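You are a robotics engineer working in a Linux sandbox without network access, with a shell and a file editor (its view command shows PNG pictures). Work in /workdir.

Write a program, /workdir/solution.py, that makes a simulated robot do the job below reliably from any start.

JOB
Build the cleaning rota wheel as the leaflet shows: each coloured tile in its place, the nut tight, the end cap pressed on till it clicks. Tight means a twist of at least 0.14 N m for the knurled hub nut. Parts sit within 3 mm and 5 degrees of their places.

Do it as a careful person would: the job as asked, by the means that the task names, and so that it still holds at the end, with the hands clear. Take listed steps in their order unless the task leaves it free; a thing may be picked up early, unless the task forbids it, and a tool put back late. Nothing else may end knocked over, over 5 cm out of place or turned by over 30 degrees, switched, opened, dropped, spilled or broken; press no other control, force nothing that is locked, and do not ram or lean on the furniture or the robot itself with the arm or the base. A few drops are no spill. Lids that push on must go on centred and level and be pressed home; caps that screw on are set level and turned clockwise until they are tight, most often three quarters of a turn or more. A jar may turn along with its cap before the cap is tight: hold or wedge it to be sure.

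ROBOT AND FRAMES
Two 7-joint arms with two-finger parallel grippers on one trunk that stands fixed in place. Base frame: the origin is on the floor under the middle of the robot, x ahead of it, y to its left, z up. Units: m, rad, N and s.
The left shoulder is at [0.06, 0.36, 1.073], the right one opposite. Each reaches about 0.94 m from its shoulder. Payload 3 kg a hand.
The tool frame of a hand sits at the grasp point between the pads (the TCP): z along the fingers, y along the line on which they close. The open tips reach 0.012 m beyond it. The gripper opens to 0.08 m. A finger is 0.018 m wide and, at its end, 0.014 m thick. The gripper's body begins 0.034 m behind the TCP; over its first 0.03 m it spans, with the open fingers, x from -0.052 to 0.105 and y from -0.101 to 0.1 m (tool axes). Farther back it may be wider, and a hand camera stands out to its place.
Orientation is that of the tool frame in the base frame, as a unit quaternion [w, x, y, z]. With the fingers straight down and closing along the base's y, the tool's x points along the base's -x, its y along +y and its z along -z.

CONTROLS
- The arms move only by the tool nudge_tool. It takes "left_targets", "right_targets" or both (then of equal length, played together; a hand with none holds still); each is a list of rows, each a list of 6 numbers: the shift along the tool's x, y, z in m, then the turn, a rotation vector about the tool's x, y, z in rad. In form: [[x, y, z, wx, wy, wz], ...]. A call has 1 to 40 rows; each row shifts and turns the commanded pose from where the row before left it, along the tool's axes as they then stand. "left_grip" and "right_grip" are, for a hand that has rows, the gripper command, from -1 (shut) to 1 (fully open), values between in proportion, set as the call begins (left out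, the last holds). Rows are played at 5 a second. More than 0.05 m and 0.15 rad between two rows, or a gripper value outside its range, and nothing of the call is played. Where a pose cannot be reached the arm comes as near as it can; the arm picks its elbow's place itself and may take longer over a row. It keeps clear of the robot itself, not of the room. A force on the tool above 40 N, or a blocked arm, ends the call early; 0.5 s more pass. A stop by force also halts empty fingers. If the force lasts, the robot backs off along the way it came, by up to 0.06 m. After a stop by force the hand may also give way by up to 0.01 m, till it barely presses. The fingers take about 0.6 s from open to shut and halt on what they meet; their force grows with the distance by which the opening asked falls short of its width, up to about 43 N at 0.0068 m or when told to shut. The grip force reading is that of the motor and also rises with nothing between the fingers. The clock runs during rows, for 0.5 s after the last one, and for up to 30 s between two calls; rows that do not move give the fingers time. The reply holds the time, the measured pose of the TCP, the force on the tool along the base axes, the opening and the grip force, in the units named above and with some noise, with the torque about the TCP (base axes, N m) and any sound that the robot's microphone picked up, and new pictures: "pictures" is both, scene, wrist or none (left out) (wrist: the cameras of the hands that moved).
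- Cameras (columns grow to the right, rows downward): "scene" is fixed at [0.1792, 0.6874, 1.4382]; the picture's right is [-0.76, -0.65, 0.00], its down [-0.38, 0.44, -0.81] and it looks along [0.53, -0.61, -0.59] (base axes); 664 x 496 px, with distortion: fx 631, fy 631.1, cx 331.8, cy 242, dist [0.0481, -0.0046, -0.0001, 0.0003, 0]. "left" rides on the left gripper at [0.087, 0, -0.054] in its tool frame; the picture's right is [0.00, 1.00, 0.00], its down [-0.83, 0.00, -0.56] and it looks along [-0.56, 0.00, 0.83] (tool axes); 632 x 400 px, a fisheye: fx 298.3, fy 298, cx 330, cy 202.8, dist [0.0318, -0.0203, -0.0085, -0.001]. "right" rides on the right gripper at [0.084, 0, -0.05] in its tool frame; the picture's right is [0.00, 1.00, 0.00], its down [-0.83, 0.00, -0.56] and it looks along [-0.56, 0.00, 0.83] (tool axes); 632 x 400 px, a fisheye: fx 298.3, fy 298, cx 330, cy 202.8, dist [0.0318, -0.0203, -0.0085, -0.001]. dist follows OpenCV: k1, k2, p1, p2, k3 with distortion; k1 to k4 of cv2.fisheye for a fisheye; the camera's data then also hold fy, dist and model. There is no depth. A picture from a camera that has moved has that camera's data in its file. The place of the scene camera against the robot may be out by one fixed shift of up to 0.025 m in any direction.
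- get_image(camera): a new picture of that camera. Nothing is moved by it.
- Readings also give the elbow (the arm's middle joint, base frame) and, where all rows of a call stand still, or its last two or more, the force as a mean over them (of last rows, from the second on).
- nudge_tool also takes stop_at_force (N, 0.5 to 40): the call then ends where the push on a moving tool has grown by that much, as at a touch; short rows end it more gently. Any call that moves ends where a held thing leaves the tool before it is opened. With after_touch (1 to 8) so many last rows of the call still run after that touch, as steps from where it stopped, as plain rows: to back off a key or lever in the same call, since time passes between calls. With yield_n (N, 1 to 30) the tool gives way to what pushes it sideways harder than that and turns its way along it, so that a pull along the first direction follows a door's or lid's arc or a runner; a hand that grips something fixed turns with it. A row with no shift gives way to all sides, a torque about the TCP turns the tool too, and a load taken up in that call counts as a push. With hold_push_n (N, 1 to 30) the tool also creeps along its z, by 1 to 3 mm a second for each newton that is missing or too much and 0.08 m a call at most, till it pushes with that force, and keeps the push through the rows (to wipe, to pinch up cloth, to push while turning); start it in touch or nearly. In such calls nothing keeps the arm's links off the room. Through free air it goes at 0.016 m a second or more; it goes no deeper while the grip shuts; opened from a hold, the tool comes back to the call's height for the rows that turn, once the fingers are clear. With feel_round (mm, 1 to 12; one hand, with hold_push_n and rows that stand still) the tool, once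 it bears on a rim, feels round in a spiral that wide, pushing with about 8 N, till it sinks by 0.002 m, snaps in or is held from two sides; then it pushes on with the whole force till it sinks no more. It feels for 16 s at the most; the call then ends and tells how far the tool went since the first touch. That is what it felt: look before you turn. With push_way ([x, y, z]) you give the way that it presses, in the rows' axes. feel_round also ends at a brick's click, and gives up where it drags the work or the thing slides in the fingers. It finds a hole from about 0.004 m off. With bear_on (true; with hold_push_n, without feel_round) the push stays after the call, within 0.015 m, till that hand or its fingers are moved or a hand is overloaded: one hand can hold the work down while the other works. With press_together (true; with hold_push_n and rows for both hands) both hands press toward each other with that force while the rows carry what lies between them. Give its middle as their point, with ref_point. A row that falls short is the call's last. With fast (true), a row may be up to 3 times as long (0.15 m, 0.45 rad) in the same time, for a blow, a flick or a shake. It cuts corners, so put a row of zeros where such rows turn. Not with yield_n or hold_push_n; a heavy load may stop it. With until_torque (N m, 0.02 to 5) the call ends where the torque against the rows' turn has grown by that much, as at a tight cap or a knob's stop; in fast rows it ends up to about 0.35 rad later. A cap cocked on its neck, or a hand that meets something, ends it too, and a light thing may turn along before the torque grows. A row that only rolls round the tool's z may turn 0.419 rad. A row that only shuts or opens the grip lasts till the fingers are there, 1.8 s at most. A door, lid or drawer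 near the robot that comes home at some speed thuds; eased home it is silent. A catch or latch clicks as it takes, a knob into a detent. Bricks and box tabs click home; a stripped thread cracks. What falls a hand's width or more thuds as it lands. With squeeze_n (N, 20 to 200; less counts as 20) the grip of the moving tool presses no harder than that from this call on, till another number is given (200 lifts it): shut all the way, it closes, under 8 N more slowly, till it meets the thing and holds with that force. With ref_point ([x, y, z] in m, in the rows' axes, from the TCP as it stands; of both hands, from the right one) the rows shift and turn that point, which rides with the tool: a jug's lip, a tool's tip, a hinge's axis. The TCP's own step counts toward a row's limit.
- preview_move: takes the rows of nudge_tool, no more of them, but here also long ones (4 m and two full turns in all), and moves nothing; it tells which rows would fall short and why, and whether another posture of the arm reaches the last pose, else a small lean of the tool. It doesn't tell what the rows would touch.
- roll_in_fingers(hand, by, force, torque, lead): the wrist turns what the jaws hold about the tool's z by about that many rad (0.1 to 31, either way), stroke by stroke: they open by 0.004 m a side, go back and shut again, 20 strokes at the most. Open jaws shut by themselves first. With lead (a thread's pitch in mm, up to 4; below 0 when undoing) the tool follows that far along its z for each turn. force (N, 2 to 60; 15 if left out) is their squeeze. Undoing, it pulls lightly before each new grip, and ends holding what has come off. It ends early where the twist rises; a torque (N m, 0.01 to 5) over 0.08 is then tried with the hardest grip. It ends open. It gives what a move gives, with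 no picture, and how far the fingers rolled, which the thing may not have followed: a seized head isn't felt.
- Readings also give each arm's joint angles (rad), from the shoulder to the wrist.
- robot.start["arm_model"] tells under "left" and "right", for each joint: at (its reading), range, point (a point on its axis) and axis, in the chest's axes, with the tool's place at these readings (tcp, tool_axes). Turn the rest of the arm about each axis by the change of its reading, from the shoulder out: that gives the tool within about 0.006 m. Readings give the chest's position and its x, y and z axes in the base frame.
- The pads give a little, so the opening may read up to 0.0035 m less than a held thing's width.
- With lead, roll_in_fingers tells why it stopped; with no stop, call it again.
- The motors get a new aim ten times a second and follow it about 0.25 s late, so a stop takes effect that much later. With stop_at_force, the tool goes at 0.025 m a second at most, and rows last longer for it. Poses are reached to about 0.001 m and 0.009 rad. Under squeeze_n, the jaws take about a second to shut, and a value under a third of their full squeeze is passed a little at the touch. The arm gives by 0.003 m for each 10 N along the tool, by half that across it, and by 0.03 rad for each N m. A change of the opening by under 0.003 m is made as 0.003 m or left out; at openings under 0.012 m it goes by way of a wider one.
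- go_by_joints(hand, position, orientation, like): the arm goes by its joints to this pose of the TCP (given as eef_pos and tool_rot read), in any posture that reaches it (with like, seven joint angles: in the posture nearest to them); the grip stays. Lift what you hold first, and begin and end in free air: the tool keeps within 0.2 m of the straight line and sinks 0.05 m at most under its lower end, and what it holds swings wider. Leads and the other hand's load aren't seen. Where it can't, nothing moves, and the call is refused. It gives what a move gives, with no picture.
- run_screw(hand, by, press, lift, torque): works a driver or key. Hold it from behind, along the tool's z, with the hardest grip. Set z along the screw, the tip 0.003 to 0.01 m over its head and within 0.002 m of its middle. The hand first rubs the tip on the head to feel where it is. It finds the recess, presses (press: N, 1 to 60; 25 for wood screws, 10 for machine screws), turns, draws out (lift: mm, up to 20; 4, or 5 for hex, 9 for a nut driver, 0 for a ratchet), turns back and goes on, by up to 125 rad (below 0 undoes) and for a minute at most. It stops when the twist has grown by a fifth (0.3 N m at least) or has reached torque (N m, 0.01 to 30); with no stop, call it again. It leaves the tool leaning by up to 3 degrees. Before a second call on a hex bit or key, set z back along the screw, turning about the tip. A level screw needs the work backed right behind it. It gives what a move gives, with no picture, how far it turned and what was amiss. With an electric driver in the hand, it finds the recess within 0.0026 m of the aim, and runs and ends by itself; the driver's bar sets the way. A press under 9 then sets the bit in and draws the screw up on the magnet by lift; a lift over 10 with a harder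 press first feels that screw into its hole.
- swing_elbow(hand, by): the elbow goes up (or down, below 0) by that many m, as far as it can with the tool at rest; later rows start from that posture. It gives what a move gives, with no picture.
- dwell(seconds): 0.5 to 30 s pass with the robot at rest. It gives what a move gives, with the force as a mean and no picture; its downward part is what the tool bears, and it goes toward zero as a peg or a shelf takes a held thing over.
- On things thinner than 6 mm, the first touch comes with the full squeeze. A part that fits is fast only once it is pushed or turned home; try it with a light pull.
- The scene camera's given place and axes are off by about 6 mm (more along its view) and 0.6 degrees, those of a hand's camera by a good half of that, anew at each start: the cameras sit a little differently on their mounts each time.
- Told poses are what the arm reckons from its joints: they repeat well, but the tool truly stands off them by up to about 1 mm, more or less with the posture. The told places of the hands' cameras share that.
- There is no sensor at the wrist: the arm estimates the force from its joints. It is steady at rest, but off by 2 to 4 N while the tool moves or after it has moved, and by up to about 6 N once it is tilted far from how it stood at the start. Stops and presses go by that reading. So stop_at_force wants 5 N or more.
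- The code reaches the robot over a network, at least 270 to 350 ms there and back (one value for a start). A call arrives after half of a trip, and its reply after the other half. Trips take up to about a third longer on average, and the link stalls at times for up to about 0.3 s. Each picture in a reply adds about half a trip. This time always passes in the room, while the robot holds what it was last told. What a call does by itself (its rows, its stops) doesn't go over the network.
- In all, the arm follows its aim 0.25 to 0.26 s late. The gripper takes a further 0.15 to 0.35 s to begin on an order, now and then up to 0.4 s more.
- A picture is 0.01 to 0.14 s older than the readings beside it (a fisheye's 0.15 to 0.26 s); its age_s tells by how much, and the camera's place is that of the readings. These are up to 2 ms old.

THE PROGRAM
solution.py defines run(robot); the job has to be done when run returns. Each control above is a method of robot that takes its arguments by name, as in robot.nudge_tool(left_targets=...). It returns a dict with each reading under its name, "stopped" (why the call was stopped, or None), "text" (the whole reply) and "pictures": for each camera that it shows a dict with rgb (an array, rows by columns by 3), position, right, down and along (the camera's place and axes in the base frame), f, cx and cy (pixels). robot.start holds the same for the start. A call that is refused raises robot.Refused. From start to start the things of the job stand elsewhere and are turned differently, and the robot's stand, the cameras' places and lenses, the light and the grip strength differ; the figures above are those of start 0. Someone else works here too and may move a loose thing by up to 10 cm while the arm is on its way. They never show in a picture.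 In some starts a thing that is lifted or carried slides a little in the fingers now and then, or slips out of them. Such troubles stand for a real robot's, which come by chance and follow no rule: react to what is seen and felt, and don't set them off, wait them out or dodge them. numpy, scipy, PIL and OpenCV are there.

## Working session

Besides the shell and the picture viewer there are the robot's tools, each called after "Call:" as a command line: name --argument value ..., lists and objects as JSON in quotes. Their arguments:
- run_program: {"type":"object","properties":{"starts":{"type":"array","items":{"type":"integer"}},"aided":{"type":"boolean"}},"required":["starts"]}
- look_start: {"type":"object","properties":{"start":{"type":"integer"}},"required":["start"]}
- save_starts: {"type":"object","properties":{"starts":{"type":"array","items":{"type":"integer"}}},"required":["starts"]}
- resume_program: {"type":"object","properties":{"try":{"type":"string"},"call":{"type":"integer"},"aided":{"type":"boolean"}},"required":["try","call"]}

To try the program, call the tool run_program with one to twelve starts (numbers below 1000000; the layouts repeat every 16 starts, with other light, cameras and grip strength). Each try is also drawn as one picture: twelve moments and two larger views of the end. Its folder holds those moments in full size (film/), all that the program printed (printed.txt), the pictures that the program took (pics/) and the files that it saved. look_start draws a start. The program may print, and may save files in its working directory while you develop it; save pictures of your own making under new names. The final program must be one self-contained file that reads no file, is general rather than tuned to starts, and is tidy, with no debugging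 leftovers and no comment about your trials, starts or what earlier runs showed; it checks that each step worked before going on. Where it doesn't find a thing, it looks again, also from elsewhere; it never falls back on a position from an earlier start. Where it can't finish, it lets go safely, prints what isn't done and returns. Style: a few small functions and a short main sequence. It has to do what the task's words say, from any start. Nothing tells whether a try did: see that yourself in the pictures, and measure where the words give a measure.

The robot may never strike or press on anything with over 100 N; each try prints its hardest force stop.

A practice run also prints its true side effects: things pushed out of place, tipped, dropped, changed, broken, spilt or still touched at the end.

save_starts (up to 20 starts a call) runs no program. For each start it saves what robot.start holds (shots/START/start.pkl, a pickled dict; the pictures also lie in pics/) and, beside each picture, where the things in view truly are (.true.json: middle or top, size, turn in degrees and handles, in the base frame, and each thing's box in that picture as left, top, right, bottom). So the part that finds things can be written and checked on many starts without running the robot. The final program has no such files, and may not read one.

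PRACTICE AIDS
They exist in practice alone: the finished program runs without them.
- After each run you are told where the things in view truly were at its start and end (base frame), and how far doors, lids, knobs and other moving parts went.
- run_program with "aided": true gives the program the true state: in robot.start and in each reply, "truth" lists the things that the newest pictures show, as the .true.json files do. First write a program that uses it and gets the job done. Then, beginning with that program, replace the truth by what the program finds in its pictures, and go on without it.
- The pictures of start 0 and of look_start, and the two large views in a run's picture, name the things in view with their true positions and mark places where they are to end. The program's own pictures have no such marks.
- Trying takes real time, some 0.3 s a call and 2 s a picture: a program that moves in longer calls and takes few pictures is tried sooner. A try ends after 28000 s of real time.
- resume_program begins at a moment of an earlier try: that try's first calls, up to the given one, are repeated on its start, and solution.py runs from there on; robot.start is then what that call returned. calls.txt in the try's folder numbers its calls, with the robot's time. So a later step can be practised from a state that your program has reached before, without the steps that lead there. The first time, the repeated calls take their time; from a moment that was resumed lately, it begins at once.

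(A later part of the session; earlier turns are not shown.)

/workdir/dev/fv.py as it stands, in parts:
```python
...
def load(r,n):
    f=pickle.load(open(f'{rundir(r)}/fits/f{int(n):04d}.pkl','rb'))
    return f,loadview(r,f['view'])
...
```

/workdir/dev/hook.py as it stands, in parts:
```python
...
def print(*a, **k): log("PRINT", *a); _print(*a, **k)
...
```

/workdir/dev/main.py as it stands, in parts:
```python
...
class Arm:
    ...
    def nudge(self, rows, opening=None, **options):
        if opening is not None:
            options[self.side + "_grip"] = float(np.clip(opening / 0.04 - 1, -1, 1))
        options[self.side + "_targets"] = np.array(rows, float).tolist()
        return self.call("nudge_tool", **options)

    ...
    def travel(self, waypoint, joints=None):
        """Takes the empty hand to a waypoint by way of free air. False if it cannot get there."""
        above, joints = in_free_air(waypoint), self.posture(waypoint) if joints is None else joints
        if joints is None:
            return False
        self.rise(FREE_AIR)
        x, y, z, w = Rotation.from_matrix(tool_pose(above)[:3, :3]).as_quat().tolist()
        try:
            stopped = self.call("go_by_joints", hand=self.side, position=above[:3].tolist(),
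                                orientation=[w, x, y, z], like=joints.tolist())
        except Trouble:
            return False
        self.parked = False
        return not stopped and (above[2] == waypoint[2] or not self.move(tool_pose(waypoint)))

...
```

View /workdir/runs/035_start101/film.png

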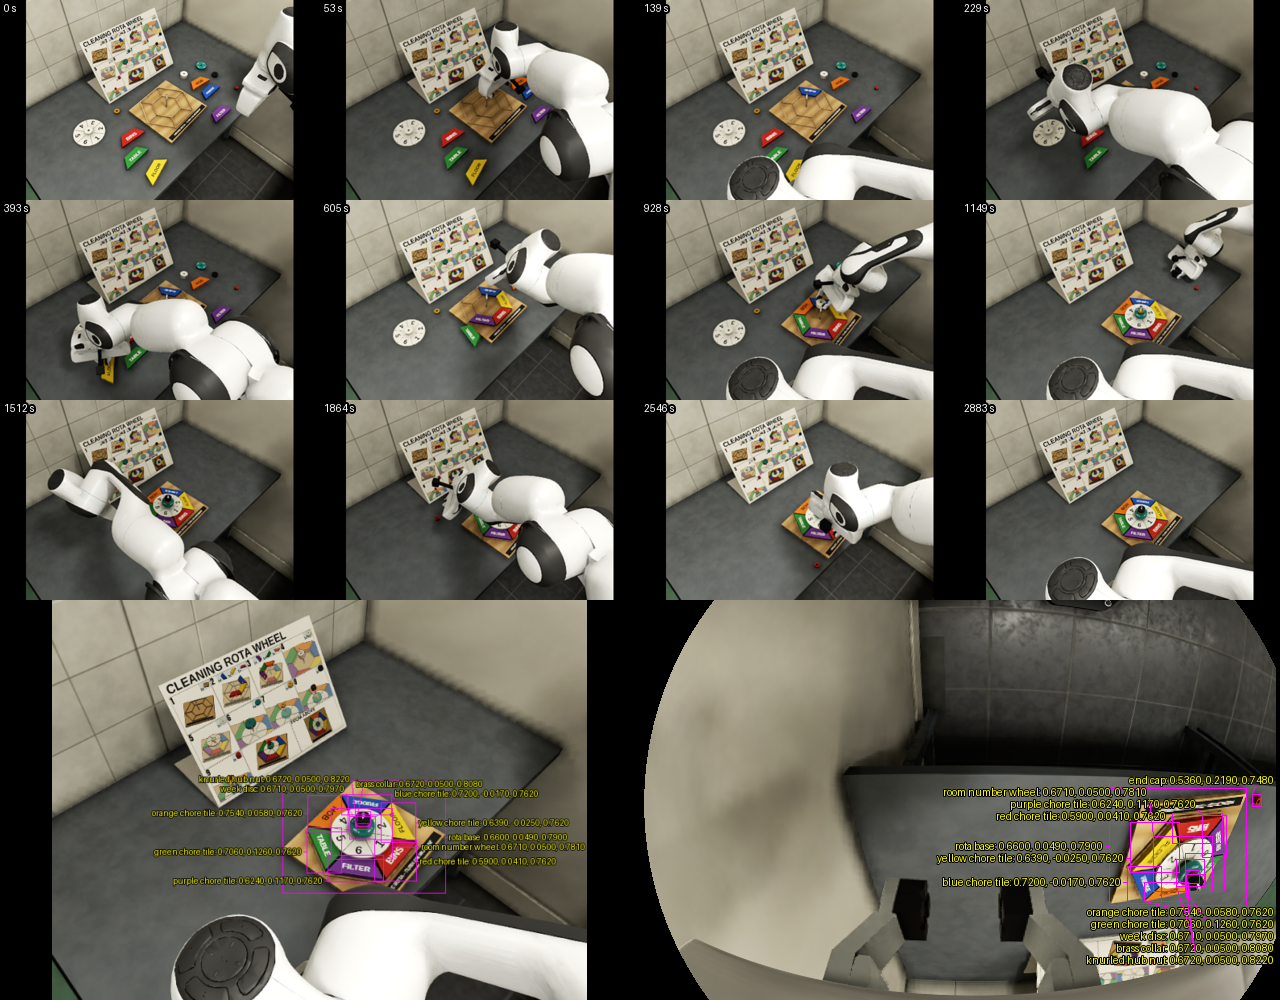

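```bash
cd /workdir && ls runs/035_start101/film; ls runs/035_start101/pics | head -8; cat runs/035_start101/pics/$(ls runs/035_start101/pics | grep json | head -1); echo; python3 - <<'E'
import glob,json,os
for f in sorted(glob.glob('/workdir/runs/035_start101/pics/*.json')):
    d=json.load(open(f))
    print(os.path.basename(f), {k:(d[k] if not isinstance(d[k],list) else [round(x,3) for x in d[k]]) for k in d if k in('position','along','t','call')})
E
```

```text
00_0s.png
01_53s.png
02_139s.png
03_229s.png
04_393s.png
05_605s.png
06_928s.png
07_1149s.png
08_1512s.png
09_1864s.png
10_2546s.png
11_2883s.png
000_left.json
000_left.png
000_right.json
000_right.png
000_scene.json
000_scene.png
004_right.json
004_right.png
{"position": [0.3216, 0.0517, 1.1535], "right": [-0.0003, 1.0, 0.0004], "down": [0.8283, -0.0, 0.5603], "along": [0.5603, 0.0006, -0.8283], "f": 298.3, "cx": 330.0, "cy": 202.8, "fy": 298.0, "dist": [0.0318, -0.0203, -0.0085, -0.001], "model": "fisheye", "age_s": 0.205}
000_left.json {'position': [0.322, 0.052, 1.153], 'along': [0.56, 0.001, -0.828]}
000_right.json {'position': [0.372, -0.25, 1.129], 'along': [0.562, -0.0, -0.827]}
000_scene.json {'position': [0.275, 0.569, 1.66], 'along': [0.464, -0.456, -0.759]}
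004_right.json {'position': [0.474, 0.049, 1.063], 'along': [0.562, 0.0, -0.827]}
008_right.json {'position': [0.611, 0.038, 0.973], 'along': [0.562, -0.005, -0.827]}
013_right.json {'position': [0.751, 0.044, 0.974], 'along': [-0.001, -0.075, -0.997]}
018_right.json {'position': [0.746, 0.025, 0.973], 'along': [0.089, 0.049, -0.995]}
023_right.json {'position': [0.715, -0.147, 0.973], 'along': [0.001, 0.558, -0.83]}
028_left.json {'position': [0.474, 0.049, 1.062], 'along': [0.562, -0.002, -0.827]}
032_left.json {'position': [0.611, 0.045, 0.972], 'along': [0.563, -0.002, -0.827]}
037_left.json {'position': [0.73, -0.095, 0.972], 'along': [-0.002, 0.561, -0.828]}
042_left.json {'position': [0.75, 0.038, 0.971], 'along': [-0.004, 0.072, -0.997]}
048_left.json {'position': [0.744, 0.055, 0.971], 'along': [0.091, -0.043, -0.995]}
053_left.json {'position': [0.712, 0.225, 0.972], 'along': [0.001, -0.562, -0.827]}
057_left.json {'position': [0.744, 0.039, 1.101], 'along': [0.013, -0.0, -1.0]}
061_right.json {'position': [0.744, -0.201, 1.102], 'along': [0.011, -0.001, -1.0]}
067_right.json {'position': [0.689, -0.21, 0.903], 'along': [-0.001, 0.069, -0.998]}
074_right.json {'position': [0.836, -0.004, 0.897], 'along': [-0.059, -0.041, -0.998]}
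080_right.json {'position': [0.834, -0.008, 0.914], 'along': [-0.036, -0.02, -0.999]}
087_left.json {'position': [0.574, 0.314, 0.902], 'along': [0.024, -0.072, -0.997]}
094_left.json {'position': [0.759, -0.044, 0.896], 'along': [-0.065, 0.032, -0.997]}
1003_left.json {'position': [0.864, 0.252, 0.969], 'along': [0.105, -0.014, -0.994]}
1007_left.json {'position': [0.874, 0.268, 0.968], 'along': [0.056, -0.08, -0.995]}
100_left.json {'position': [0.758, -0.041, 0.899], 'along': [-0.055, 0.015, -0.998]}
1011_left.json {'position': [0.87, 0.235, 0.969], 'along': [0.075, 0.057, -0.996]}
1021_left.json {'position': [0.744, 0.04, 1.102], 'along': [0.014, 0.001, -1.0]}
1024_left.json {'position': [0.74, 0.249, 0.969], 'along': [0.56, -0.003, -0.828]}
1028_left.json {'position': [0.866, 0.252, 0.968], 'along': [0.099, -0.014, -0.995]}
1032_left.json {'position': [0.875, 0.268, 0.969], 'along': [0.06, -0.088, -0.994]}
1036_left.json {'position': [0.87, 0.235, 0.969], 'along': [0.079, 0.061, -0.995]}
1046_left.json {'position': [0.744, 0.04, 1.102], 'along': [0.017, -0.002, -1.0]}
1049_left.json {'position': [0.742, 0.248, 0.97], 'along': [0.56, 0.003, -0.829]}
1054_left.json {'position': [0.867, 0.252, 0.97], 'along': [0.103, -0.017, -0.995]}
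1058_left.json {'position': [0.876, 0.268, 0.969], 'along': [0.061, -0.082, -0.995]}
105_left.json {'position': [0.761, -0.045, 0.896], 'along': [-0.091, 0.054, -0.994]}
1062_left.json {'position': [0.872, 0.234, 0.969], 'along': [0.079, 0.059, -0.995]}
1072_left.json {'position': [0.744, 0.039, 1.101], 'along': [0.011, -0.001, -1.0]}
1075_left.json {'position': [0.735, 0.246, 0.969], 'along': [0.561, -0.001, -0.828]}
1079_left.json {'position': [0.86, 0.249, 0.969], 'along': [0.101, -0.011, -0.995]}
1083_left.json {'position': [0.87, 0.265, 0.97], 'along': [0.066, -0.083, -0.994]}
1087_left.json {'position': [0.864, 0.232, 0.968], 'along': [0.08, 0.058, -0.995]}
1099_left.json {'position': [0.495, 0.219, 0.896], 'along': [0.075, 0.003, -0.997]}
1103_left.json {'position': [0.389, 0.218, 0.969], 'along': [0.565, -0.001, -0.825]}
1107_left.json {'position': [0.539, 0.07, 0.97], 'along': [-0.002, 0.562, -0.827]}
1112_left.json {'position': [0.539, 0.203, 0.969], 'along': [-0.004, 0.077, -0.997]}
1116_left.json {'position': [0.539, 0.368, 0.97], 'along': [-0.004, -0.561, -0.828]}
1120_left.json {'position': [0.528, 0.239, 0.969], 'along': [0.049, -0.092, -0.995]}
1123_left.json {'position': [0.744, 0.04, 1.101], 'along': [0.014, -0.003, -1.0]}
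1126_right.json {'position': [0.743, -0.201, 1.103], 'along': [0.014, 0.003, -1.0]}
1130_left.json {'position': [0.388, 0.224, 0.969], 'along': [0.563, 0.002, -0.826]}
1134_left.json {'position': [0.537, 0.076, 0.969], 'along': [-0.001, 0.561, -0.828]}
1138_left.json {'position': [0.536, 0.208, 0.969], 'along': [-0.001, 0.08, -0.997]}
1142_left.json {'position': [0.536, 0.374, 0.97], 'along': [-0.0, -0.563, -0.827]}
1146_left.json {'position': [0.525, 0.245, 0.97], 'along': [0.05, -0.089, -0.995]}
1149_left.json {'position': [0.745, 0.04, 1.101], 'along': [0.014, -0.0, -1.0]}
1152_right.json {'position': [0.743, -0.201, 1.103], 'along': [0.014, 0.0, -1.0]}
1156_left.json {'position': [0.388, 0.225, 0.969], 'along': [0.559, 0.003, -0.829]}
115_left.json {'position': [0.745, 0.04, 1.101], 'along': [0.011, -0.002, -1.0]}
1160_left.json {'position': [0.537, 0.075, 0.969], 'along': [0.002, 0.558, -0.83]}
1164_left.json {'position': [0.537, 0.209, 0.97], 'along': [-0.002, 0.072, -0.997]}
1168_left.json {'position': [0.537, 0.373, 0.969], 'along': [-0.0, -0.564, -0.826]}
1172_left.json {'position': [0.525, 0.244, 0.97], 'along': [0.047, -0.084, -0.995]}
1176_left.json {'position': [0.744, 0.039, 1.101], 'along': [0.017, 0.001, -1.0]}
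1179_right.json {'position': [0.744, -0.2, 1.103], 'along': [0.011, -0.002, -1.0]}
1182_left.json {'position': [0.744, 0.279, 1.102], 'along': [0.015, 0.002, -1.0]}
1184_left.json {'position': [0.615, 0.379, 1.102], 'along': [0.013, -0.001, -1.0]}
1187_left.json {'position': [0.385, 0.216, 0.969], 'along': [0.566, 0.002, -0.825]}
1191_left.json {'position': [0.535, 0.067, 0.97], 'along': [-0.001, 0.56, -0.828]}
1195_left.json {'position': [0.535, 0.202, 0.969], 'along': [0.003, 0.076, -0.997]}
1199_left.json {'position': [0.534, 0.366, 0.969], 'along': [-0.0, -0.565, -0.825]}
119_right.json {'position': [0.743, -0.201, 1.103], 'along': [0.013, -0.002, -1.0]}
1203_left.json {'position': [0.524, 0.237, 0.969], 'along': [0.044, -0.086, -0.995]}
1206_left.json {'position': [0.744, 0.04, 1.101], 'along': [0.013, -0.001, -1.0]}
1209_right.json {'position': [0.743, -0.201, 1.103], 'along': [0.014, 0.002, -1.0]}
1213_left.json {'position': [0.388, 0.223, 0.969], 'along': [0.563, 0.0, -0.826]}
1217_left.json {'position': [0.537, 0.075, 0.97], 'along': [0.004, 0.561, -0.828]}
1221_left.json {'position': [0.536, 0.209, 0.969], 'along': [0.001, 0.072, -0.997]}
1225_left.json {'position': [0.536, 0.374, 0.969], 'along': [0.001, -0.564, -0.826]}
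1229_left.json {'position': [0.525, 0.245, 0.97], 'along': [0.048, -0.091, -0.995]}
1232_left.json {'position': [0.744, 0.04, 1.101], 'along': [0.011, -0.002, -1.0]}
1236_right.json {'position': [0.744, -0.2, 1.103], 'along': [0.011, -0.002, -1.0]}
1239_left.json {'position': [0.744, 0.28, 1.102], 'along': [0.016, -0.002, -1.0]}
123_left.json {'position': [0.744, 0.28, 1.102], 'along': [0.015, -0.002, -1.0]}
1241_left.json {'position': [0.615, 0.38, 1.101], 'along': [0.013, 0.003, -1.0]}
1244_left.json {'position': [0.385, 0.218, 0.969], 'along': [0.566, -0.004, -0.825]}
1248_left.json {'position': [0.535, 0.069, 0.97], 'along': [-0.003, 0.561, -0.828]}
1252_left.json {'position': [0.535, 0.202, 0.969], 'along': [-0.003, 0.072, -0.997]}
1256_left.json {'position': [0.536, 0.365, 0.969], 'along': [-0.001, -0.562, -0.827]}
125_left.json {'position': [0.615, 0.379, 1.102], 'along': [0.013, 0.004, -1.0]}
1260_left.json {'position': [0.523, 0.238, 0.969], 'along': [0.048, -0.091, -0.995]}
128_left.json {'position': [0.845, 0.349, 1.102], 'along': [0.01, -0.001, -1.0]}
131_right.json {'position': [0.813, -0.251, 1.103], 'along': [0.014, 0.002, -1.0]}
134_right.json {'position': [0.613, -0.301, 1.102], 'along': [0.013, -0.002, -1.0]}
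138_left.json {'position': [0.472, 0.113, 0.985], 'along': [0.561, 0.001, -0.828]}
140_left.json {'position': [0.62, -0.036, 0.985], 'along': [-0.0, 0.564, -0.826]}
143_left.json {'position': [0.621, 0.098, 0.984], 'along': [-0.001, 0.073, -0.997]}
148_left.json {'position': [0.599, 0.123, 0.985], 'along': [0.093, -0.044, -0.995]}
151_left.json {'position': [0.621, 0.262, 0.985], 'along': [-0.001, -0.561, -0.828]}
163_left.json {'position': [0.532, 0.384, 0.886], 'along': [0.281, 0.169, -0.945]}
168_left.json {'position': [0.443, 0.419, 0.97], 'along': [0.561, -0.002, -0.828]}
172_left.json {'position': [0.592, 0.27, 0.97], 'along': [0.0, 0.561, -0.828]}
176_left.json {'position': [0.592, 0.404, 0.97], 'along': [-0.001, 0.072, -0.997]}
181_left.json {'position': [0.593, 0.568, 0.97], 'along': [0.003, -0.563, -0.826]}
185_left.json {'position': [0.574, 0.433, 0.97], 'along': [0.08, -0.061, -0.995]}
191_left.json {'position': [0.652, 0.452, 0.885], 'along': [-0.29, -0.167, -0.943]}
201_left.json {'position': [0.744, 0.04, 1.101], 'along': [0.014, -0.005, -1.0]}
205_right.json {'position': [0.743, -0.201, 1.103], 'along': [0.015, -0.002, -1.0]}
209_left.json {'position': [0.559, 0.42, 0.969], 'along': [0.564, -0.004, -0.826]}
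213_left.json {'position': [0.709, 0.27, 0.97], 'along': [0.001, 0.562, -0.827]}
217_left.json {'position': [0.709, 0.404, 0.97], 'along': [0.002, 0.073, -0.997]}
222_left.json {'position': [0.686, 0.417, 0.969], 'along': [0.098, 0.006, -0.995]}
226_left.json {'position': [0.709, 0.568, 0.969], 'along': [0.001, -0.561, -0.828]}
232_left.json {'position': [0.732, 0.397, 0.906], 'along': [0.009, -0.009, -1.0]}
237_left.json {'position': [0.756, -0.041, 0.9], 'along': [0.017, -0.009, -1.0]}
247_left.json {'position': [0.754, -0.041, 0.915], 'along': [0.029, -0.004, -1.0]}
252_left.json {'position': [0.757, 0.23, 0.902], 'along': [0.006, 0.073, -0.997]}
257_left.json {'position': [0.685, 0.006, 0.895], 'along': [-0.008, 0.077, -0.997]}
266_left.json {'position': [0.685, 0.007, 0.91], 'along': [-0.004, 0.068, -0.998]}
271_left.json {'position': [0.572, -0.174, 0.884], 'along': [0.001, 0.33, -0.944]}
280_left.json {'position': [0.718, 0.359, 0.881], 'along': [0.159, 0.288, -0.944]}
285_left.json {'position': [0.77, 0.45, 0.902], 'along': [-0.034, -0.061, -0.998]}
290_left.json {'position': [0.746, 0.131, 0.896], 'along': [-0.064, -0.042, -0.997]}
296_left.json {'position': [0.743, 0.131, 0.912], 'along': [-0.058, -0.049, -0.997]}
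301_left.json {'position': [0.677, 0.344, 0.902], 'along': [-0.001, -0.077, -0.997]}
311_left.json {'position': [0.744, 0.04, 1.101], 'along': [0.012, -0.002, -1.0]}
314_left.json {'position': [0.556, 0.194, 0.969], 'along': [0.562, 0.005, -0.827]}
318_left.json {'position': [0.705, 0.045, 0.97], 'along': [-0.001, 0.563, -0.826]}
322_left.json {'position': [0.706, 0.179, 0.97], 'along': [-0.006, 0.07, -0.998]}
327_left.json {'position': [0.683, 0.2, 0.969], 'along': [0.091, -0.023, -0.996]}
331_left.json {'position': [0.706, 0.344, 0.969], 'along': [0.004, -0.567, -0.824]}
345_left.json {'position': [0.745, 0.04, 1.102], 'along': [0.01, -0.0, -1.0]}
348_left.json {'position': [0.551, 0.201, 0.969], 'along': [0.566, -0.004, -0.825]}
352_left.json {'position': [0.7, 0.051, 0.97], 'along': [0.002, 0.559, -0.829]}
356_left.json {'position': [0.699, 0.185, 0.969], 'along': [0.006, 0.071, -0.998]}
360_left.json {'position': [0.677, 0.207, 0.969], 'along': [0.097, -0.025, -0.995]}
365_left.json {'position': [0.7, 0.35, 0.97], 'along': [0.001, -0.561, -0.828]}
375_left.json {'position': [0.744, 0.04, 1.101], 'along': [0.015, 0.001, -1.0]}
379_left.json {'position': [0.551, 0.224, 0.97], 'along': [0.563, 0.0, -0.826]}
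383_left.json {'position': [0.7, 0.076, 0.969], 'along': [0.001, 0.564, -0.826]}
387_left.json {'position': [0.7, 0.209, 0.97], 'along': [-0.005, 0.077, -0.997]}
391_left.json {'position': [0.676, 0.23, 0.97], 'along': [0.103, -0.024, -0.994]}
395_left.json {'position': [0.701, 0.374, 0.97], 'along': [-0.006, -0.564, -0.826]}
401_left.json {'position': [0.732, 0.22, 0.901], 'along': [-0.072, 0.001, -0.997]}
406_left.json {'position': [0.829, 0.105, 0.895], 'along': [-0.066, 0.036, -0.997]}
415_left.json {'position': [0.824, 0.104, 0.913], 'along': [-0.02, 0.041, -0.999]}
420_left.json {'position': [0.733, 0.127, 0.928], 'along': [0.198, -0.531, -0.824]}
427_left.json {'position': [0.641, 0.132, 0.928], 'along': [0.202, -0.528, -0.825]}
433_right.json {'position': [0.753, -0.254, 0.886], 'along': [0.036, 0.326, -0.945]}
441_right.json {'position': [0.626, 0.32, 0.881], 'along': [-0.16, -0.29, -0.944]}
448_left.json {'position': [0.576, 0.23, 0.903], 'along': [0.043, 0.062, -0.997]}
453_left.json {'position': [0.76, 0.029, 0.896], 'along': [-0.009, 0.071, -0.998]}
459_left.json {'position': [0.761, 0.031, 0.909], 'along': [-0.018, 0.069, -0.998]}
465_right.json {'position': [0.863, -0.149, 0.91], 'along': [0.051, 0.086, -0.995]}
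471_right.json {'position': [0.685, 0.078, 0.973], 'along': [0.035, 0.092, -0.995]}
477_right.json {'position': [0.682, 0.074, 0.919], 'along': [0.033, 0.096, -0.995]}
483_left.json {'position': [0.927, 0.385, 0.91], 'along': [0.096, 0.04, -0.995]}
488_left.json {'position': [0.701, 0.061, 0.973], 'along': [0.091, 0.031, -0.995]}
496_left.json {'position': [0.699, 0.062, 0.936], 'along': [0.099, 0.038, -0.994]}
502_right.json {'position': [0.838, -0.265, 0.905], 'along': [0.025, 0.098, -0.995]}
507_right.json {'position': [0.678, 0.078, 0.968], 'along': [0.015, 0.095, -0.995]}
513_right.json {'position': [0.678, 0.077, 0.95], 'along': [0.02, 0.095, -0.995]}
519_right.json {'position': [0.676, 0.076, 0.953], 'along': [0.005, 0.101, -0.995]}
526_left.json {'position': [0.941, 0.213, 0.901], 'along': [0.018, -0.004, -1.0]}
535_left.json {'position': [0.744, 0.039, 1.101], 'along': [0.015, -0.001, -1.0]}
538_left.json {'position': [0.747, 0.222, 0.966], 'along': [0.558, -0.002, -0.83]}
542_left.json {'position': [0.872, 0.225, 0.966], 'along': [0.101, -0.022, -0.995]}
546_left.json {'position': [0.882, 0.241, 0.967], 'along': [0.06, -0.082, -0.995]}
551_left.json {'position': [0.877, 0.208, 0.967], 'along': [0.081, 0.058, -0.995]}
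556_left.json {'position': [0.913, 0.201, 0.903], 'along': [0.073, -0.075, -0.995]}
561_left.json {'position': [0.688, 0.028, 0.966], 'along': [0.042, -0.089, -0.995]}
569_left.json {'position': [0.686, 0.028, 0.961], 'along': [0.058, -0.1, -0.993]}
575_right.json {'position': [0.746, -0.262, 0.904], 'along': [0.029, 0.099, -0.995]}
581_right.json {'position': [0.683, 0.076, 0.968], 'along': [0.037, 0.098, -0.995]}
591_right.json {'position': [0.683, 0.077, 0.98], 'along': [0.031, 0.089, -0.996]}
596_right.json {'position': [0.656, -0.035, 0.921], 'along': [0.116, 0.55, -0.827]}
610_right.json {'position': [0.684, -0.034, 0.931], 'along': [-0.074, 0.55, -0.832]}
615_right.json {'position': [0.655, -0.036, 0.93], 'along': [0.106, 0.546, -0.831]}
621_right.json {'position': [0.735, -0.039, 0.931], 'along': [0.132, 0.545, -0.828]}
626_right.json {'position': [0.608, -0.262, 0.904], 'along': [-0.002, 0.099, -0.995]}
630_left.json {'position': [0.745, 0.04, 1.101], 'along': [0.011, 0.002, -1.0]}
634_right.json {'position': [0.459, -0.29, 0.97], 'along': [0.562, 0.001, -0.827]}
639_right.json {'position': [0.608, -0.14, 0.97], 'along': [-0.003, -0.563, -0.826]}
643_right.json {'position': [0.608, -0.275, 0.97], 'along': [0.002, -0.074, -0.997]}
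647_right.json {'position': [0.608, -0.439, 0.97], 'along': [-0.004, 0.56, -0.828]}
651_right.json {'position': [0.589, -0.275, 0.971], 'along': [0.077, -0.064, -0.995]}
656_right.json {'position': [0.609, -0.264, 0.905], 'along': [-0.002, 0.101, -0.995]}
661_right.json {'position': [0.765, 0.071, 0.968], 'along': [0.04, 0.096, -0.995]}
667_right.json {'position': [0.766, 0.064, 0.997], 'along': [0.038, 0.142, -0.989]}
671_left.json {'position': [0.744, 0.04, 1.102], 'along': [0.015, -0.002, -1.0]}
674_left.json {'position': [0.715, 0.249, 0.969], 'along': [0.558, -0.0, -0.83]}
678_left.json {'position': [0.864, 0.234, 0.969], 'along': [-0.001, 0.073, -0.997]}
683_left.json {'position': [0.839, 0.252, 0.969], 'along': [0.098, -0.01, -0.995]}
687_left.json {'position': [0.85, 0.267, 0.969], 'along': [0.061, -0.08, -0.995]}
691_left.json {'position': [0.845, 0.234, 0.969], 'along': [0.084, 0.062, -0.995]}
696_left.json {'position': [0.725, 0.128, 0.928], 'along': [0.206, -0.527, -0.825]}
702_left.json {'position': [0.639, 0.131, 0.929], 'along': [0.206, -0.526, -0.825]}
705_left.json {'position': [0.745, 0.039, 1.102], 'along': [0.015, 0.002, -1.0]}
708_left.json {'position': [0.714, 0.249, 0.969], 'along': [0.562, -0.002, -0.827]}
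712_left.json {'position': [0.864, 0.234, 0.97], 'along': [-0.002, 0.07, -0.998]}
717_left.json {'position': [0.841, 0.253, 0.969], 'along': [0.095, -0.013, -0.995]}
721_left.json {'position': [0.849, 0.268, 0.969], 'along': [0.064, -0.083, -0.995]}
725_left.json {'position': [0.845, 0.235, 0.97], 'along': [0.08, 0.06, -0.995]}
736_left.json {'position': [0.745, 0.039, 1.101], 'along': [0.013, 0.004, -1.0]}
739_left.json {'position': [0.717, 0.248, 0.969], 'along': [0.564, -0.001, -0.826]}
743_left.json {'position': [0.842, 0.253, 0.969], 'along': [0.101, -0.016, -0.995]}
747_left.json {'position': [0.852, 0.269, 0.97], 'along': [0.061, -0.088, -0.994]}
752_left.json {'position': [0.848, 0.234, 0.97], 'along': [0.074, 0.063, -0.995]}
762_left.json {'position': [0.744, 0.039, 1.102], 'along': [0.014, 0.002, -1.0]}
765_left.json {'position': [0.719, 0.249, 0.969], 'along': [0.56, 0.004, -0.828]}
769_left.json {'position': [0.845, 0.252, 0.969], 'along': [0.098, -0.016, -0.995]}
773_left.json {'position': [0.854, 0.268, 0.97], 'along': [0.06, -0.085, -0.995]}
777_left.json {'position': [0.849, 0.234, 0.97], 'along': [0.084, 0.063, -0.995]}
787_left.json {'position': [0.745, 0.039, 1.102], 'along': [0.011, 0.001, -1.0]}
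790_left.json {'position': [0.721, 0.249, 0.969], 'along': [0.562, -0.001, -0.827]}
795_left.json {'position': [0.847, 0.253, 0.969], 'along': [0.1, -0.012, -0.995]}
799_left.json {'position': [0.857, 0.268, 0.969], 'along': [0.059, -0.079, -0.995]}
803_left.json {'position': [0.852, 0.235, 0.97], 'along': [0.079, 0.059, -0.995]}
814_left.json {'position': [0.744, 0.04, 1.102], 'along': [0.011, 0.001, -1.0]}
817_left.json {'position': [0.723, 0.249, 0.97], 'along': [0.564, 0.0, -0.826]}
821_left.json {'position': [0.848, 0.252, 0.969], 'along': [0.099, -0.014, -0.995]}
825_left.json {'position': [0.857, 0.268, 0.969], 'along': [0.068, -0.079, -0.995]}
829_left.json {'position': [0.853, 0.235, 0.97], 'along': [0.082, 0.06, -0.995]}
841_left.json {'position': [0.745, 0.039, 1.102], 'along': [0.013, 0.003, -1.0]}
844_left.json {'position': [0.725, 0.25, 0.969], 'along': [0.565, -0.002, -0.826]}
848_left.json {'position': [0.851, 0.251, 0.97], 'along': [0.098, -0.016, -0.995]}
852_left.json {'position': [0.86, 0.267, 0.969], 'along': [0.062, -0.078, -0.995]}
856_left.json {'position': [0.855, 0.235, 0.969], 'along': [0.082, 0.06, -0.995]}
867_left.json {'position': [0.745, 0.039, 1.101], 'along': [0.009, -0.001, -1.0]}
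871_left.json {'position': [0.726, 0.249, 0.969], 'along': [0.562, -0.002, -0.827]}
875_left.json {'position': [0.852, 0.252, 0.969], 'along': [0.096, -0.017, -0.995]}
879_left.json {'position': [0.86, 0.268, 0.969], 'along': [0.064, -0.084, -0.994]}
883_left.json {'position': [0.856, 0.234, 0.969], 'along': [0.083, 0.061, -0.995]}
893_left.json {'position': [0.745, 0.039, 1.101], 'along': [0.009, 0.002, -1.0]}
896_left.json {'position': [0.73, 0.249, 0.969], 'along': [0.559, 0.002, -0.829]}
900_left.json {'position': [0.855, 0.251, 0.969], 'along': [0.097, -0.016, -0.995]}
904_left.json {'position': [0.864, 0.268, 0.97], 'along': [0.063, -0.083, -0.995]}
908_left.json {'position': [0.859, 0.234, 0.97], 'along': [0.08, 0.064, -0.995]}
919_left.json {'position': [0.744, 0.039, 1.102], 'along': [0.018, -0.001, -1.0]}
922_left.json {'position': [0.731, 0.249, 0.97], 'along': [0.559, 0.005, -0.829]}
926_left.json {'position': [0.857, 0.252, 0.969], 'along': [0.098, -0.015, -0.995]}
930_left.json {'position': [0.867, 0.269, 0.969], 'along': [0.061, -0.087, -0.994]}
934_left.json {'position': [0.862, 0.235, 0.969], 'along': [0.08, 0.06, -0.995]}
944_left.json {'position': [0.744, 0.039, 1.101], 'along': [0.011, -0.002, -1.0]}
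947_left.json {'position': [0.733, 0.248, 0.969], 'along': [0.564, 0.006, -0.826]}
951_left.json {'position': [0.859, 0.252, 0.97], 'along': [0.1, -0.017, -0.995]}
956_left.json {'position': [0.868, 0.267, 0.969], 'along': [0.057, -0.078, -0.995]}
960_left.json {'position': [0.863, 0.236, 0.97], 'along': [0.081, 0.058, -0.995]}
970_left.json {'position': [0.745, 0.04, 1.101], 'along': [0.013, 0.003, -1.0]}
973_left.json {'position': [0.735, 0.249, 0.97], 'along': [0.56, -0.004, -0.829]}
977_left.json {'position': [0.861, 0.252, 0.969], 'along': [0.102, -0.018, -0.995]}
981_left.json {'position': [0.87, 0.268, 0.969], 'along': [0.065, -0.083, -0.994]}
985_left.json {'position': [0.865, 0.235, 0.97], 'along': [0.075, 0.061, -0.995]}
995_left.json {'position': [0.744, 0.04, 1.102], 'along': [0.016, -0.002, -1.0]}
998_left.json {'position': [0.74, 0.248, 0.97], 'along': [0.56, 0.002, -0.829]}
```

```bash
cd /workdir && cat dev/t_base.py | head -40; cat dev/hook.py; cat dev/resume.py; cat dev/embed.py
```

```text
import sys; args=sys.argv[1:]; sys.argv=sys.argv[:1]; __name__='x'
exec(open('/workdir/dev/fv.py').read())
MOUNT=np.eye(4); MOUNT[:3,:3]=Rotation.from_matrix(np.array([[0,1,0],[-0.83,0,-0.56],[-0.56,0,0.83]]).T).as_matrix(); MOUNT[:3,3]=(0.086,0,-0.052)
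def view_of(fn):
    j=json.load(open(fn)); j['rgb']=cv2.imread(fn[:-5]+'.png')[...,::-1].copy()
    arm=types.SimpleNamespace(pose=np.eye(4),opening=0.08,mount_error=np.eye(4))
    arm.pose=View(j,arm).told@np.linalg.inv(MOUNT)
    return View(j,arm)
base=PARTS['base']
if args:
  ims=[]
  for fn in [f for f in sorted(glob.glob(args[0]+'/pics/*.json')) if '/000_' not in f][:9]:
    v=view_of(fn); row=fn.split('/')[-1]; last=None
    for g in guesses(v,base,[]):
        p,s=fit(v,base,g,ANYHOW); p2,s2=fit(v,base,g,ANYHOW,search=0.012); row+=f"\n    guess {g[:2,3]*1e3} {heading(g)/DEG:.0f} -> {p[:3,3]*1e3} {heading(p)/DEG:.1f} share {s:.2f} | wide {p2[:3,3]*1e3} {s2:.2f}"
        last=last or (g,p)
    print(row)
    if 'left' in fn:
        grid=table_grid(TABLE+0.0084,0.003); L=likeness(v,grid,base.colour)*v.shows(grid.reshape(-1,3)).reshape(grid.shape[:2])
        ims.append(np.vstack([draw(v,base,last or [],S=1)[:,100:490],np.dstack([(L*255).astype(np.uint8)]*3)[:,:390]]))
  cv2.imwrite('/tmp/v.png',np.hstack(ims)[...,::-1])


# ================= development hooks
import pickle, time, os, sys, traceback
np.set_printoptions(precision=2, suppress=True, linewidth=200)
_NAME = {"room": "room number wheel", "week": "week disc", "brass": "brass collar", "knurled": "hub nut", "end": "end cap", "rota": "base", "spacer": "spacer bush"}
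_log = open("log.txt", "w", buffering=1)
_N = dict(calls=0, fit=0, bench=None, quiet=0)
_print = print
def log(*a): _print(f"[{_N['calls']}]", *a, file=_log)
def print(*a, **k): log("PRINT", *a); _print(*a, **k)
def _fmt(T):
    t = twist(T); return f"{t[:3]*1e3} r{t[3:]/DEG}"
class _Spy:
    def __init__(s, r): s._r = r; s.start = r.start; s.Refused = r.Refused
    def __getattr__(s, n):
        f = getattr(s._r, n)
        def g(**k):
            try: r = f(**k)
            except s.Refused as e:
                log("REFUSED", n, e); raise
            _N['calls'] += 1
            side = k.get('hand') or ('left' if 'left_targets' in k else 'right')
            if 'truth' in r: _N['truth'] = r['truth']
            extra = [l for l in r['text'].split('\n') if not l.startswith(('left_', 'right_', 'chest', 't:', 'left joints', 'right joints', 'stops so far', 'hardest'))]
            opts = {a: (round(b, 3) if isinstance(b, float) else b) for a, b in k.items() if not a.endswith('targets') and a not in ('like', 'orientation', 'position', 'hand', 'pictures')}
            if side + '_eef_pos' in r and not ('pictures' in k and not extra):
                log('  .', n[:5], side[0], len(k.get(side + '_targets', [])), opts or '', f"t={r['t']}", r[side + '_eef_pos'], 'F', r[side + '_force'], 'op', r[side + '_opening'], ('q', r[side+'_joint angles']) if n.startswith('go') else '', ' | '.join(extra))
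            return r
        return g
_fit = fit
def fit(view, part, start, spread, solids=(), about=None, search=0.006):
    pose, share = _fit(view, part, start, spread, solids, about, search)
    _N['fit'] += 1
    log(f"  fit#{_N['fit']} {part.name} share={share:.2f} at {pose[:3,3]*1e3} h={heading(pose)/DEG:.1f} tilt={tilt(pose)/DEG:.1f} change {_fmt(between(start, pose))}" + (f" held {between(view.tool,pose)[:3,3]*1e3}" if about is not None else ""))
    os.makedirs("fits", exist_ok=True)
    if not hasattr(view, 'saved'):
        view.saved = f"v{_N['calls']:04d}"
        pickle.dump(dict(picture=view.picture, tool=view.tool, opening=view.arm.opening, err=view.arm.mount_error, truth=_N.get('truth')), open(f"fits/{view.saved}.pkl", "wb"))
    pickle.dump(dict(view=view.saved, name=part.name, start=start, spread=spread, solids=list(solids), about=about, search=search, pose=pose, share=share), open(f"fits/f{_N['fit']:04d}.pkl", "wb"))
    return pose, share
def _wrap(name, after=None):
    f = globals()[name]
    def g(*a, **k):
        t = time.process_time(); log(">", name, *[x.name for x in a if isinstance(x, Part)], *[x.side for x in a if isinstance(x, Arm)])
        r = f(*a, **k)
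        if after: log("<", name, after(r, *a), f"cpu {time.process_time()-t:.1f}")
        return r
    globals()[name] = g
def _state(bench):
    return dict(err=[a.mount_error for a in bench.arms], parked=[a.parked for a in bench.arms], base=bench.base.pose, stand=bench.stand, leaflet=bench.leaflet.pose, kit={k: (p.pose, p.done) for k, p in bench.kit.items()}, nut=bench.kit['nut'].seat)
def _restore(bench, s):
    for a, e, p in zip(bench.arms, s['err'], s['parked']): a.mount_error, a.parked = e, p
    bench.base.pose, bench.leaflet.pose, bench.stand = s['base'], s['leaflet'], s['stand']
    for k, (p, d) in s['kit'].items(): bench.kit[k].pose, bench.kit[k].done = p, d
def _ck(r, bench, *a):
    pickle.dump(_state(bench), open(f"state{_N['calls']}.pkl", "wb")); return f"checkpoint {_N['calls']}"
_wrap('calibrate', lambda r, b, arm: _fmt(arm.mount_error) + ' base ' + _fmt(b.base.pose))
_wrap('survey', lambda r, b, *a: str({k: None if p.pose is None else (p.pose[:2, 3] * 1e3).round().tolist() for k, p in b.kit.items()}) + ' leaflet ' + ('None' if b.leaflet.pose is None else _fmt(b.leaflet.pose)) + _ck(r, b))
for _n in 'best_plan', 'plan_aside': _wrap(_n, lambda p, *a: None if p is None else f"{p.arm.side} take {p.take[:3]} aim {p.take[3]/DEG:.0f}->{p.put[3]/DEG:.0f} lean {p.take[4]/DEG:.0f}->{p.put[4]/DEG:.0f} roll {p.take[5]/DEG:.0f} back {p.grasp[3]:.3f} open {p.opening:.3f} lift {p.lift} seating {p.seating} goal {p.goal[:2,3]} cost {p.cost:.1f} q {p.joints}")
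_wrap('mount', _ck)
_wrap('way_out', lambda r, *a: str(r * 1e3))
for _n in 'tighten', 'press_cap', 'drag', 'make_way', 'put_back', 'insert': _wrap(_n, lambda r, *a: str(r if isinstance(r, bool) else type(r)))
_wrap('slide_base', _ck)
def _truth(part):
    w = {"hub nut": "nut"}.get(part.name, part.name.split()[0])
    return [(t['centre'], t['tilt'], t['yaw']) for t in _N.get('truth') or [] if w in t['name']]
def _pp(part, p): return 'None' if p is None else f"middle {part.middle(p)*1e3} tilt {tilt(p)/DEG:.0f} toward {np.arctan2(p[1,2],p[0,2])/DEG:.0f} h {heading(p)/DEG:.0f} TRUE {_truth(part)}"
def _dump(kind, views, part, solids, rough=None, state=None):
    pickle.dump(dict(views=[dict(picture=v.picture, tool=v.tool, opening=0.05, err=v.arm.mount_error) for v in views], name=part.name, solids=solids, rough=rough, state=state, truth=_N.get('truth')), open(f"{kind}{_N['calls']:04d}.pkl", "wb"))
_wrap('rough_pose', lambda r, b, views, part: (_dump('rough', views, part, b.covers(part), state=_state(b)), _pp(part, r))[1])
_wrap('free_pose', lambda r, views, part, rough, solids: (_dump('free', views, part, solids, rough), _pp(part, r[0]) + f" match {r[1]:.2f} views {len(views)}")[1])
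_wrap('examine', lambda r, b, part: _pp(part, part.pose))
_in_place = in_place
def in_place(b, part):
    if part.pose is None: return False
    r = _in_place(b, part); off = between(b.place(part), part.pose)
    if np.linalg.norm(off[:2, 3]) < 0.03: log('in_place', part.name, r, _fmt(off))
    return r
_run = run
def run(robot):
    try: _run(_Spy(robot))
    except Exception:
        log(traceback.format_exc()); _print(traceback.format_exc()[-600:])
    log('END cpu', time.process_time())
def _run(robot):
    bench = Bench(robot); _restore(bench, _S)
    bench.facing = heading(bench.base.pose)
    for a in bench.arms: a.parked = False
    for part in bench.loose()[:_COUNT]:
        persist(bench, mount, part)
    for arm in bench.arms: arm.park()
"""python3 dev/embed.py run[:start] statecall -> prints a line defining _S"""
import sys,glob,pickle,base64
r=sys.argv[1].split(':')
p=glob.glob(f'/workdir/runs/{int(r[0]):03d}_start'+(r[1] if len(r)>1 else '*'))[0]+f'/state{sys.argv[2]}.pkl'
print("import base64\n_S=pickle.loads(base64.b64decode(%r))"%base64.b64encode(open(p,'rb').read()).decode())
```

```bash
cd /workdir && python3 - <<'E'
import cv2,numpy as np
P='runs/035_start101/pics/'
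def crop(n,x0,y0,w,h,S):
    im=cv2.imread(P+n+'.png')[y0:y0+h,x0:x0+w]
    im=cv2.resize(im,None,fx=S,fy=S,interpolation=cv2.INTER_CUBIC)
    cv2.putText(im,n,(5,20),0,0.6,(0,255,255),2); return im
a=[crop(n,230,120,200,220,2) for n in('626_right','656_right','661_right','667_right')]
b=[crop(n,280,150,100,110,4) for n in('674_left','678_left','683_left','691_left')]
c=[crop(n,280,150,100,110,4) for n in('1103_left','1107_left','1112_left','1120_left')]
cv2.imwrite('/tmp/v.png',np.vstack([np.hstack(a),np.hstack(b),np.hstack(c)]))
E
sed -n 590,720p runs/035_start101/calls.txt | tr '\n' ';' | sed 's/nudge_tool/N/g; s/go_by_joints/G/g'
```

```text
590 1456.4 s G;591 1457.8 s N;592 1458.8 s N;593 1462.4 s N;594 1466.4 s G;595 1468.3 s N;596 1469.3 s N;597 1470.3 s N;598 1471.7 s N;599 1473.5 s N;600 1475.0 s N;601 1480.6 s N;602 1481.6 s N;603 1482.8 s N;604 1484.6 s N;605 1485.6 s N;606 1487.5 s N;607 1488.7 s N;608 1489.7 s N;609 1491.1 s N;610 1494.4 s G;611 1497.8 s G;612 1498.9 s N;613 1503.7 s G;614 1504.8 s N;615 1505.9 s N;616 1507.1 s N;617 1509.8 s G;618 1511.3 s N;619 1512.3 s N;620 1513.9 s N;621 1520.7 s G;622 1522.1 s N;623 1523.2 s N;624 1524.8 s N;625 1531.9 s G;626 1533.4 s N;627 1534.4 s N;628 1536.0 s N;629 1541.3 s G;630 1542.7 s N;631 1543.8 s N;632 1547.5 s N;633 1549.7 s G;634 1551.1 s N;635 1552.5 s N;636 1553.6 s N;637 1556.0 s N;638 1557.6 s N;639 1561.8 s N;640 1563.8 s N;641 1565.0 s N;642 1566.0 s N;643 1567.7 s N;644 1570.5 s G;645 1571.6 s N;646 1576.5 s G;647 1577.5 s N;648 1578.5 s N;649 1579.7 s N;650 1582.4 s G;651 1583.6 s N;652 1584.6 s N;653 1586.1 s N;654 1593.0 s G;655 1594.5 s N;656 1595.5 s N;657 1597.1 s N;658 1604.1 s G;659 1605.5 s N;660 1606.6 s N;661 1608.2 s N;662 1613.4 s G;663 1614.8 s N;664 1615.8 s N;665 1620.0 s N;666 1622.8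 s G;667 1624.8 s N;668 1626.2 s N;669 1629.8 s N;670 1638.5 s N;671 1639.6 s N;672 1640.8 s N;673 1642.8 s N;674 1645.5 s G;675 1646.5 s N;676 1652.0 s G;677 1653.0 s N;678 1654.1 s N;679 1655.4 s N;680 1660.5 s G;681 1662.0 s N;682 1663.0 s N;683 1664.7 s N;684 1671.8 s G;685 1673.2 s N;686 1674.2 s N;687 1675.8 s N;688 1681.1 s G;689 1682.5 s N;690 1683.6 s N;691 1687.7 s N;692 1690.5 s G;693 1692.5 s N;694 1693.6 s N;695 1696.8 s N;696 1698.4 s N;697 1699.6 s N;698 1701.6 s N;699 1703.7 s G;700 1704.7 s N;701 1709.5 s G;702 1710.5 s N;703 1711.5 s N;704 1712.7 s N;705 1717.9 s G;706 1719.3 s N;707 1720.3 s N;708 1721.9 s N;709 1729.0 s G;710 1730.4 s N;711 1731.4 s N;712 1733.0 s N;713 1738.4 s G;714 1739.8 s N;715 1740.8 s N;716 1744.8 s N;717 1747.5 s G;718 1749.7 s N;719 1750.6 s N;720 1754.1 s N;
```

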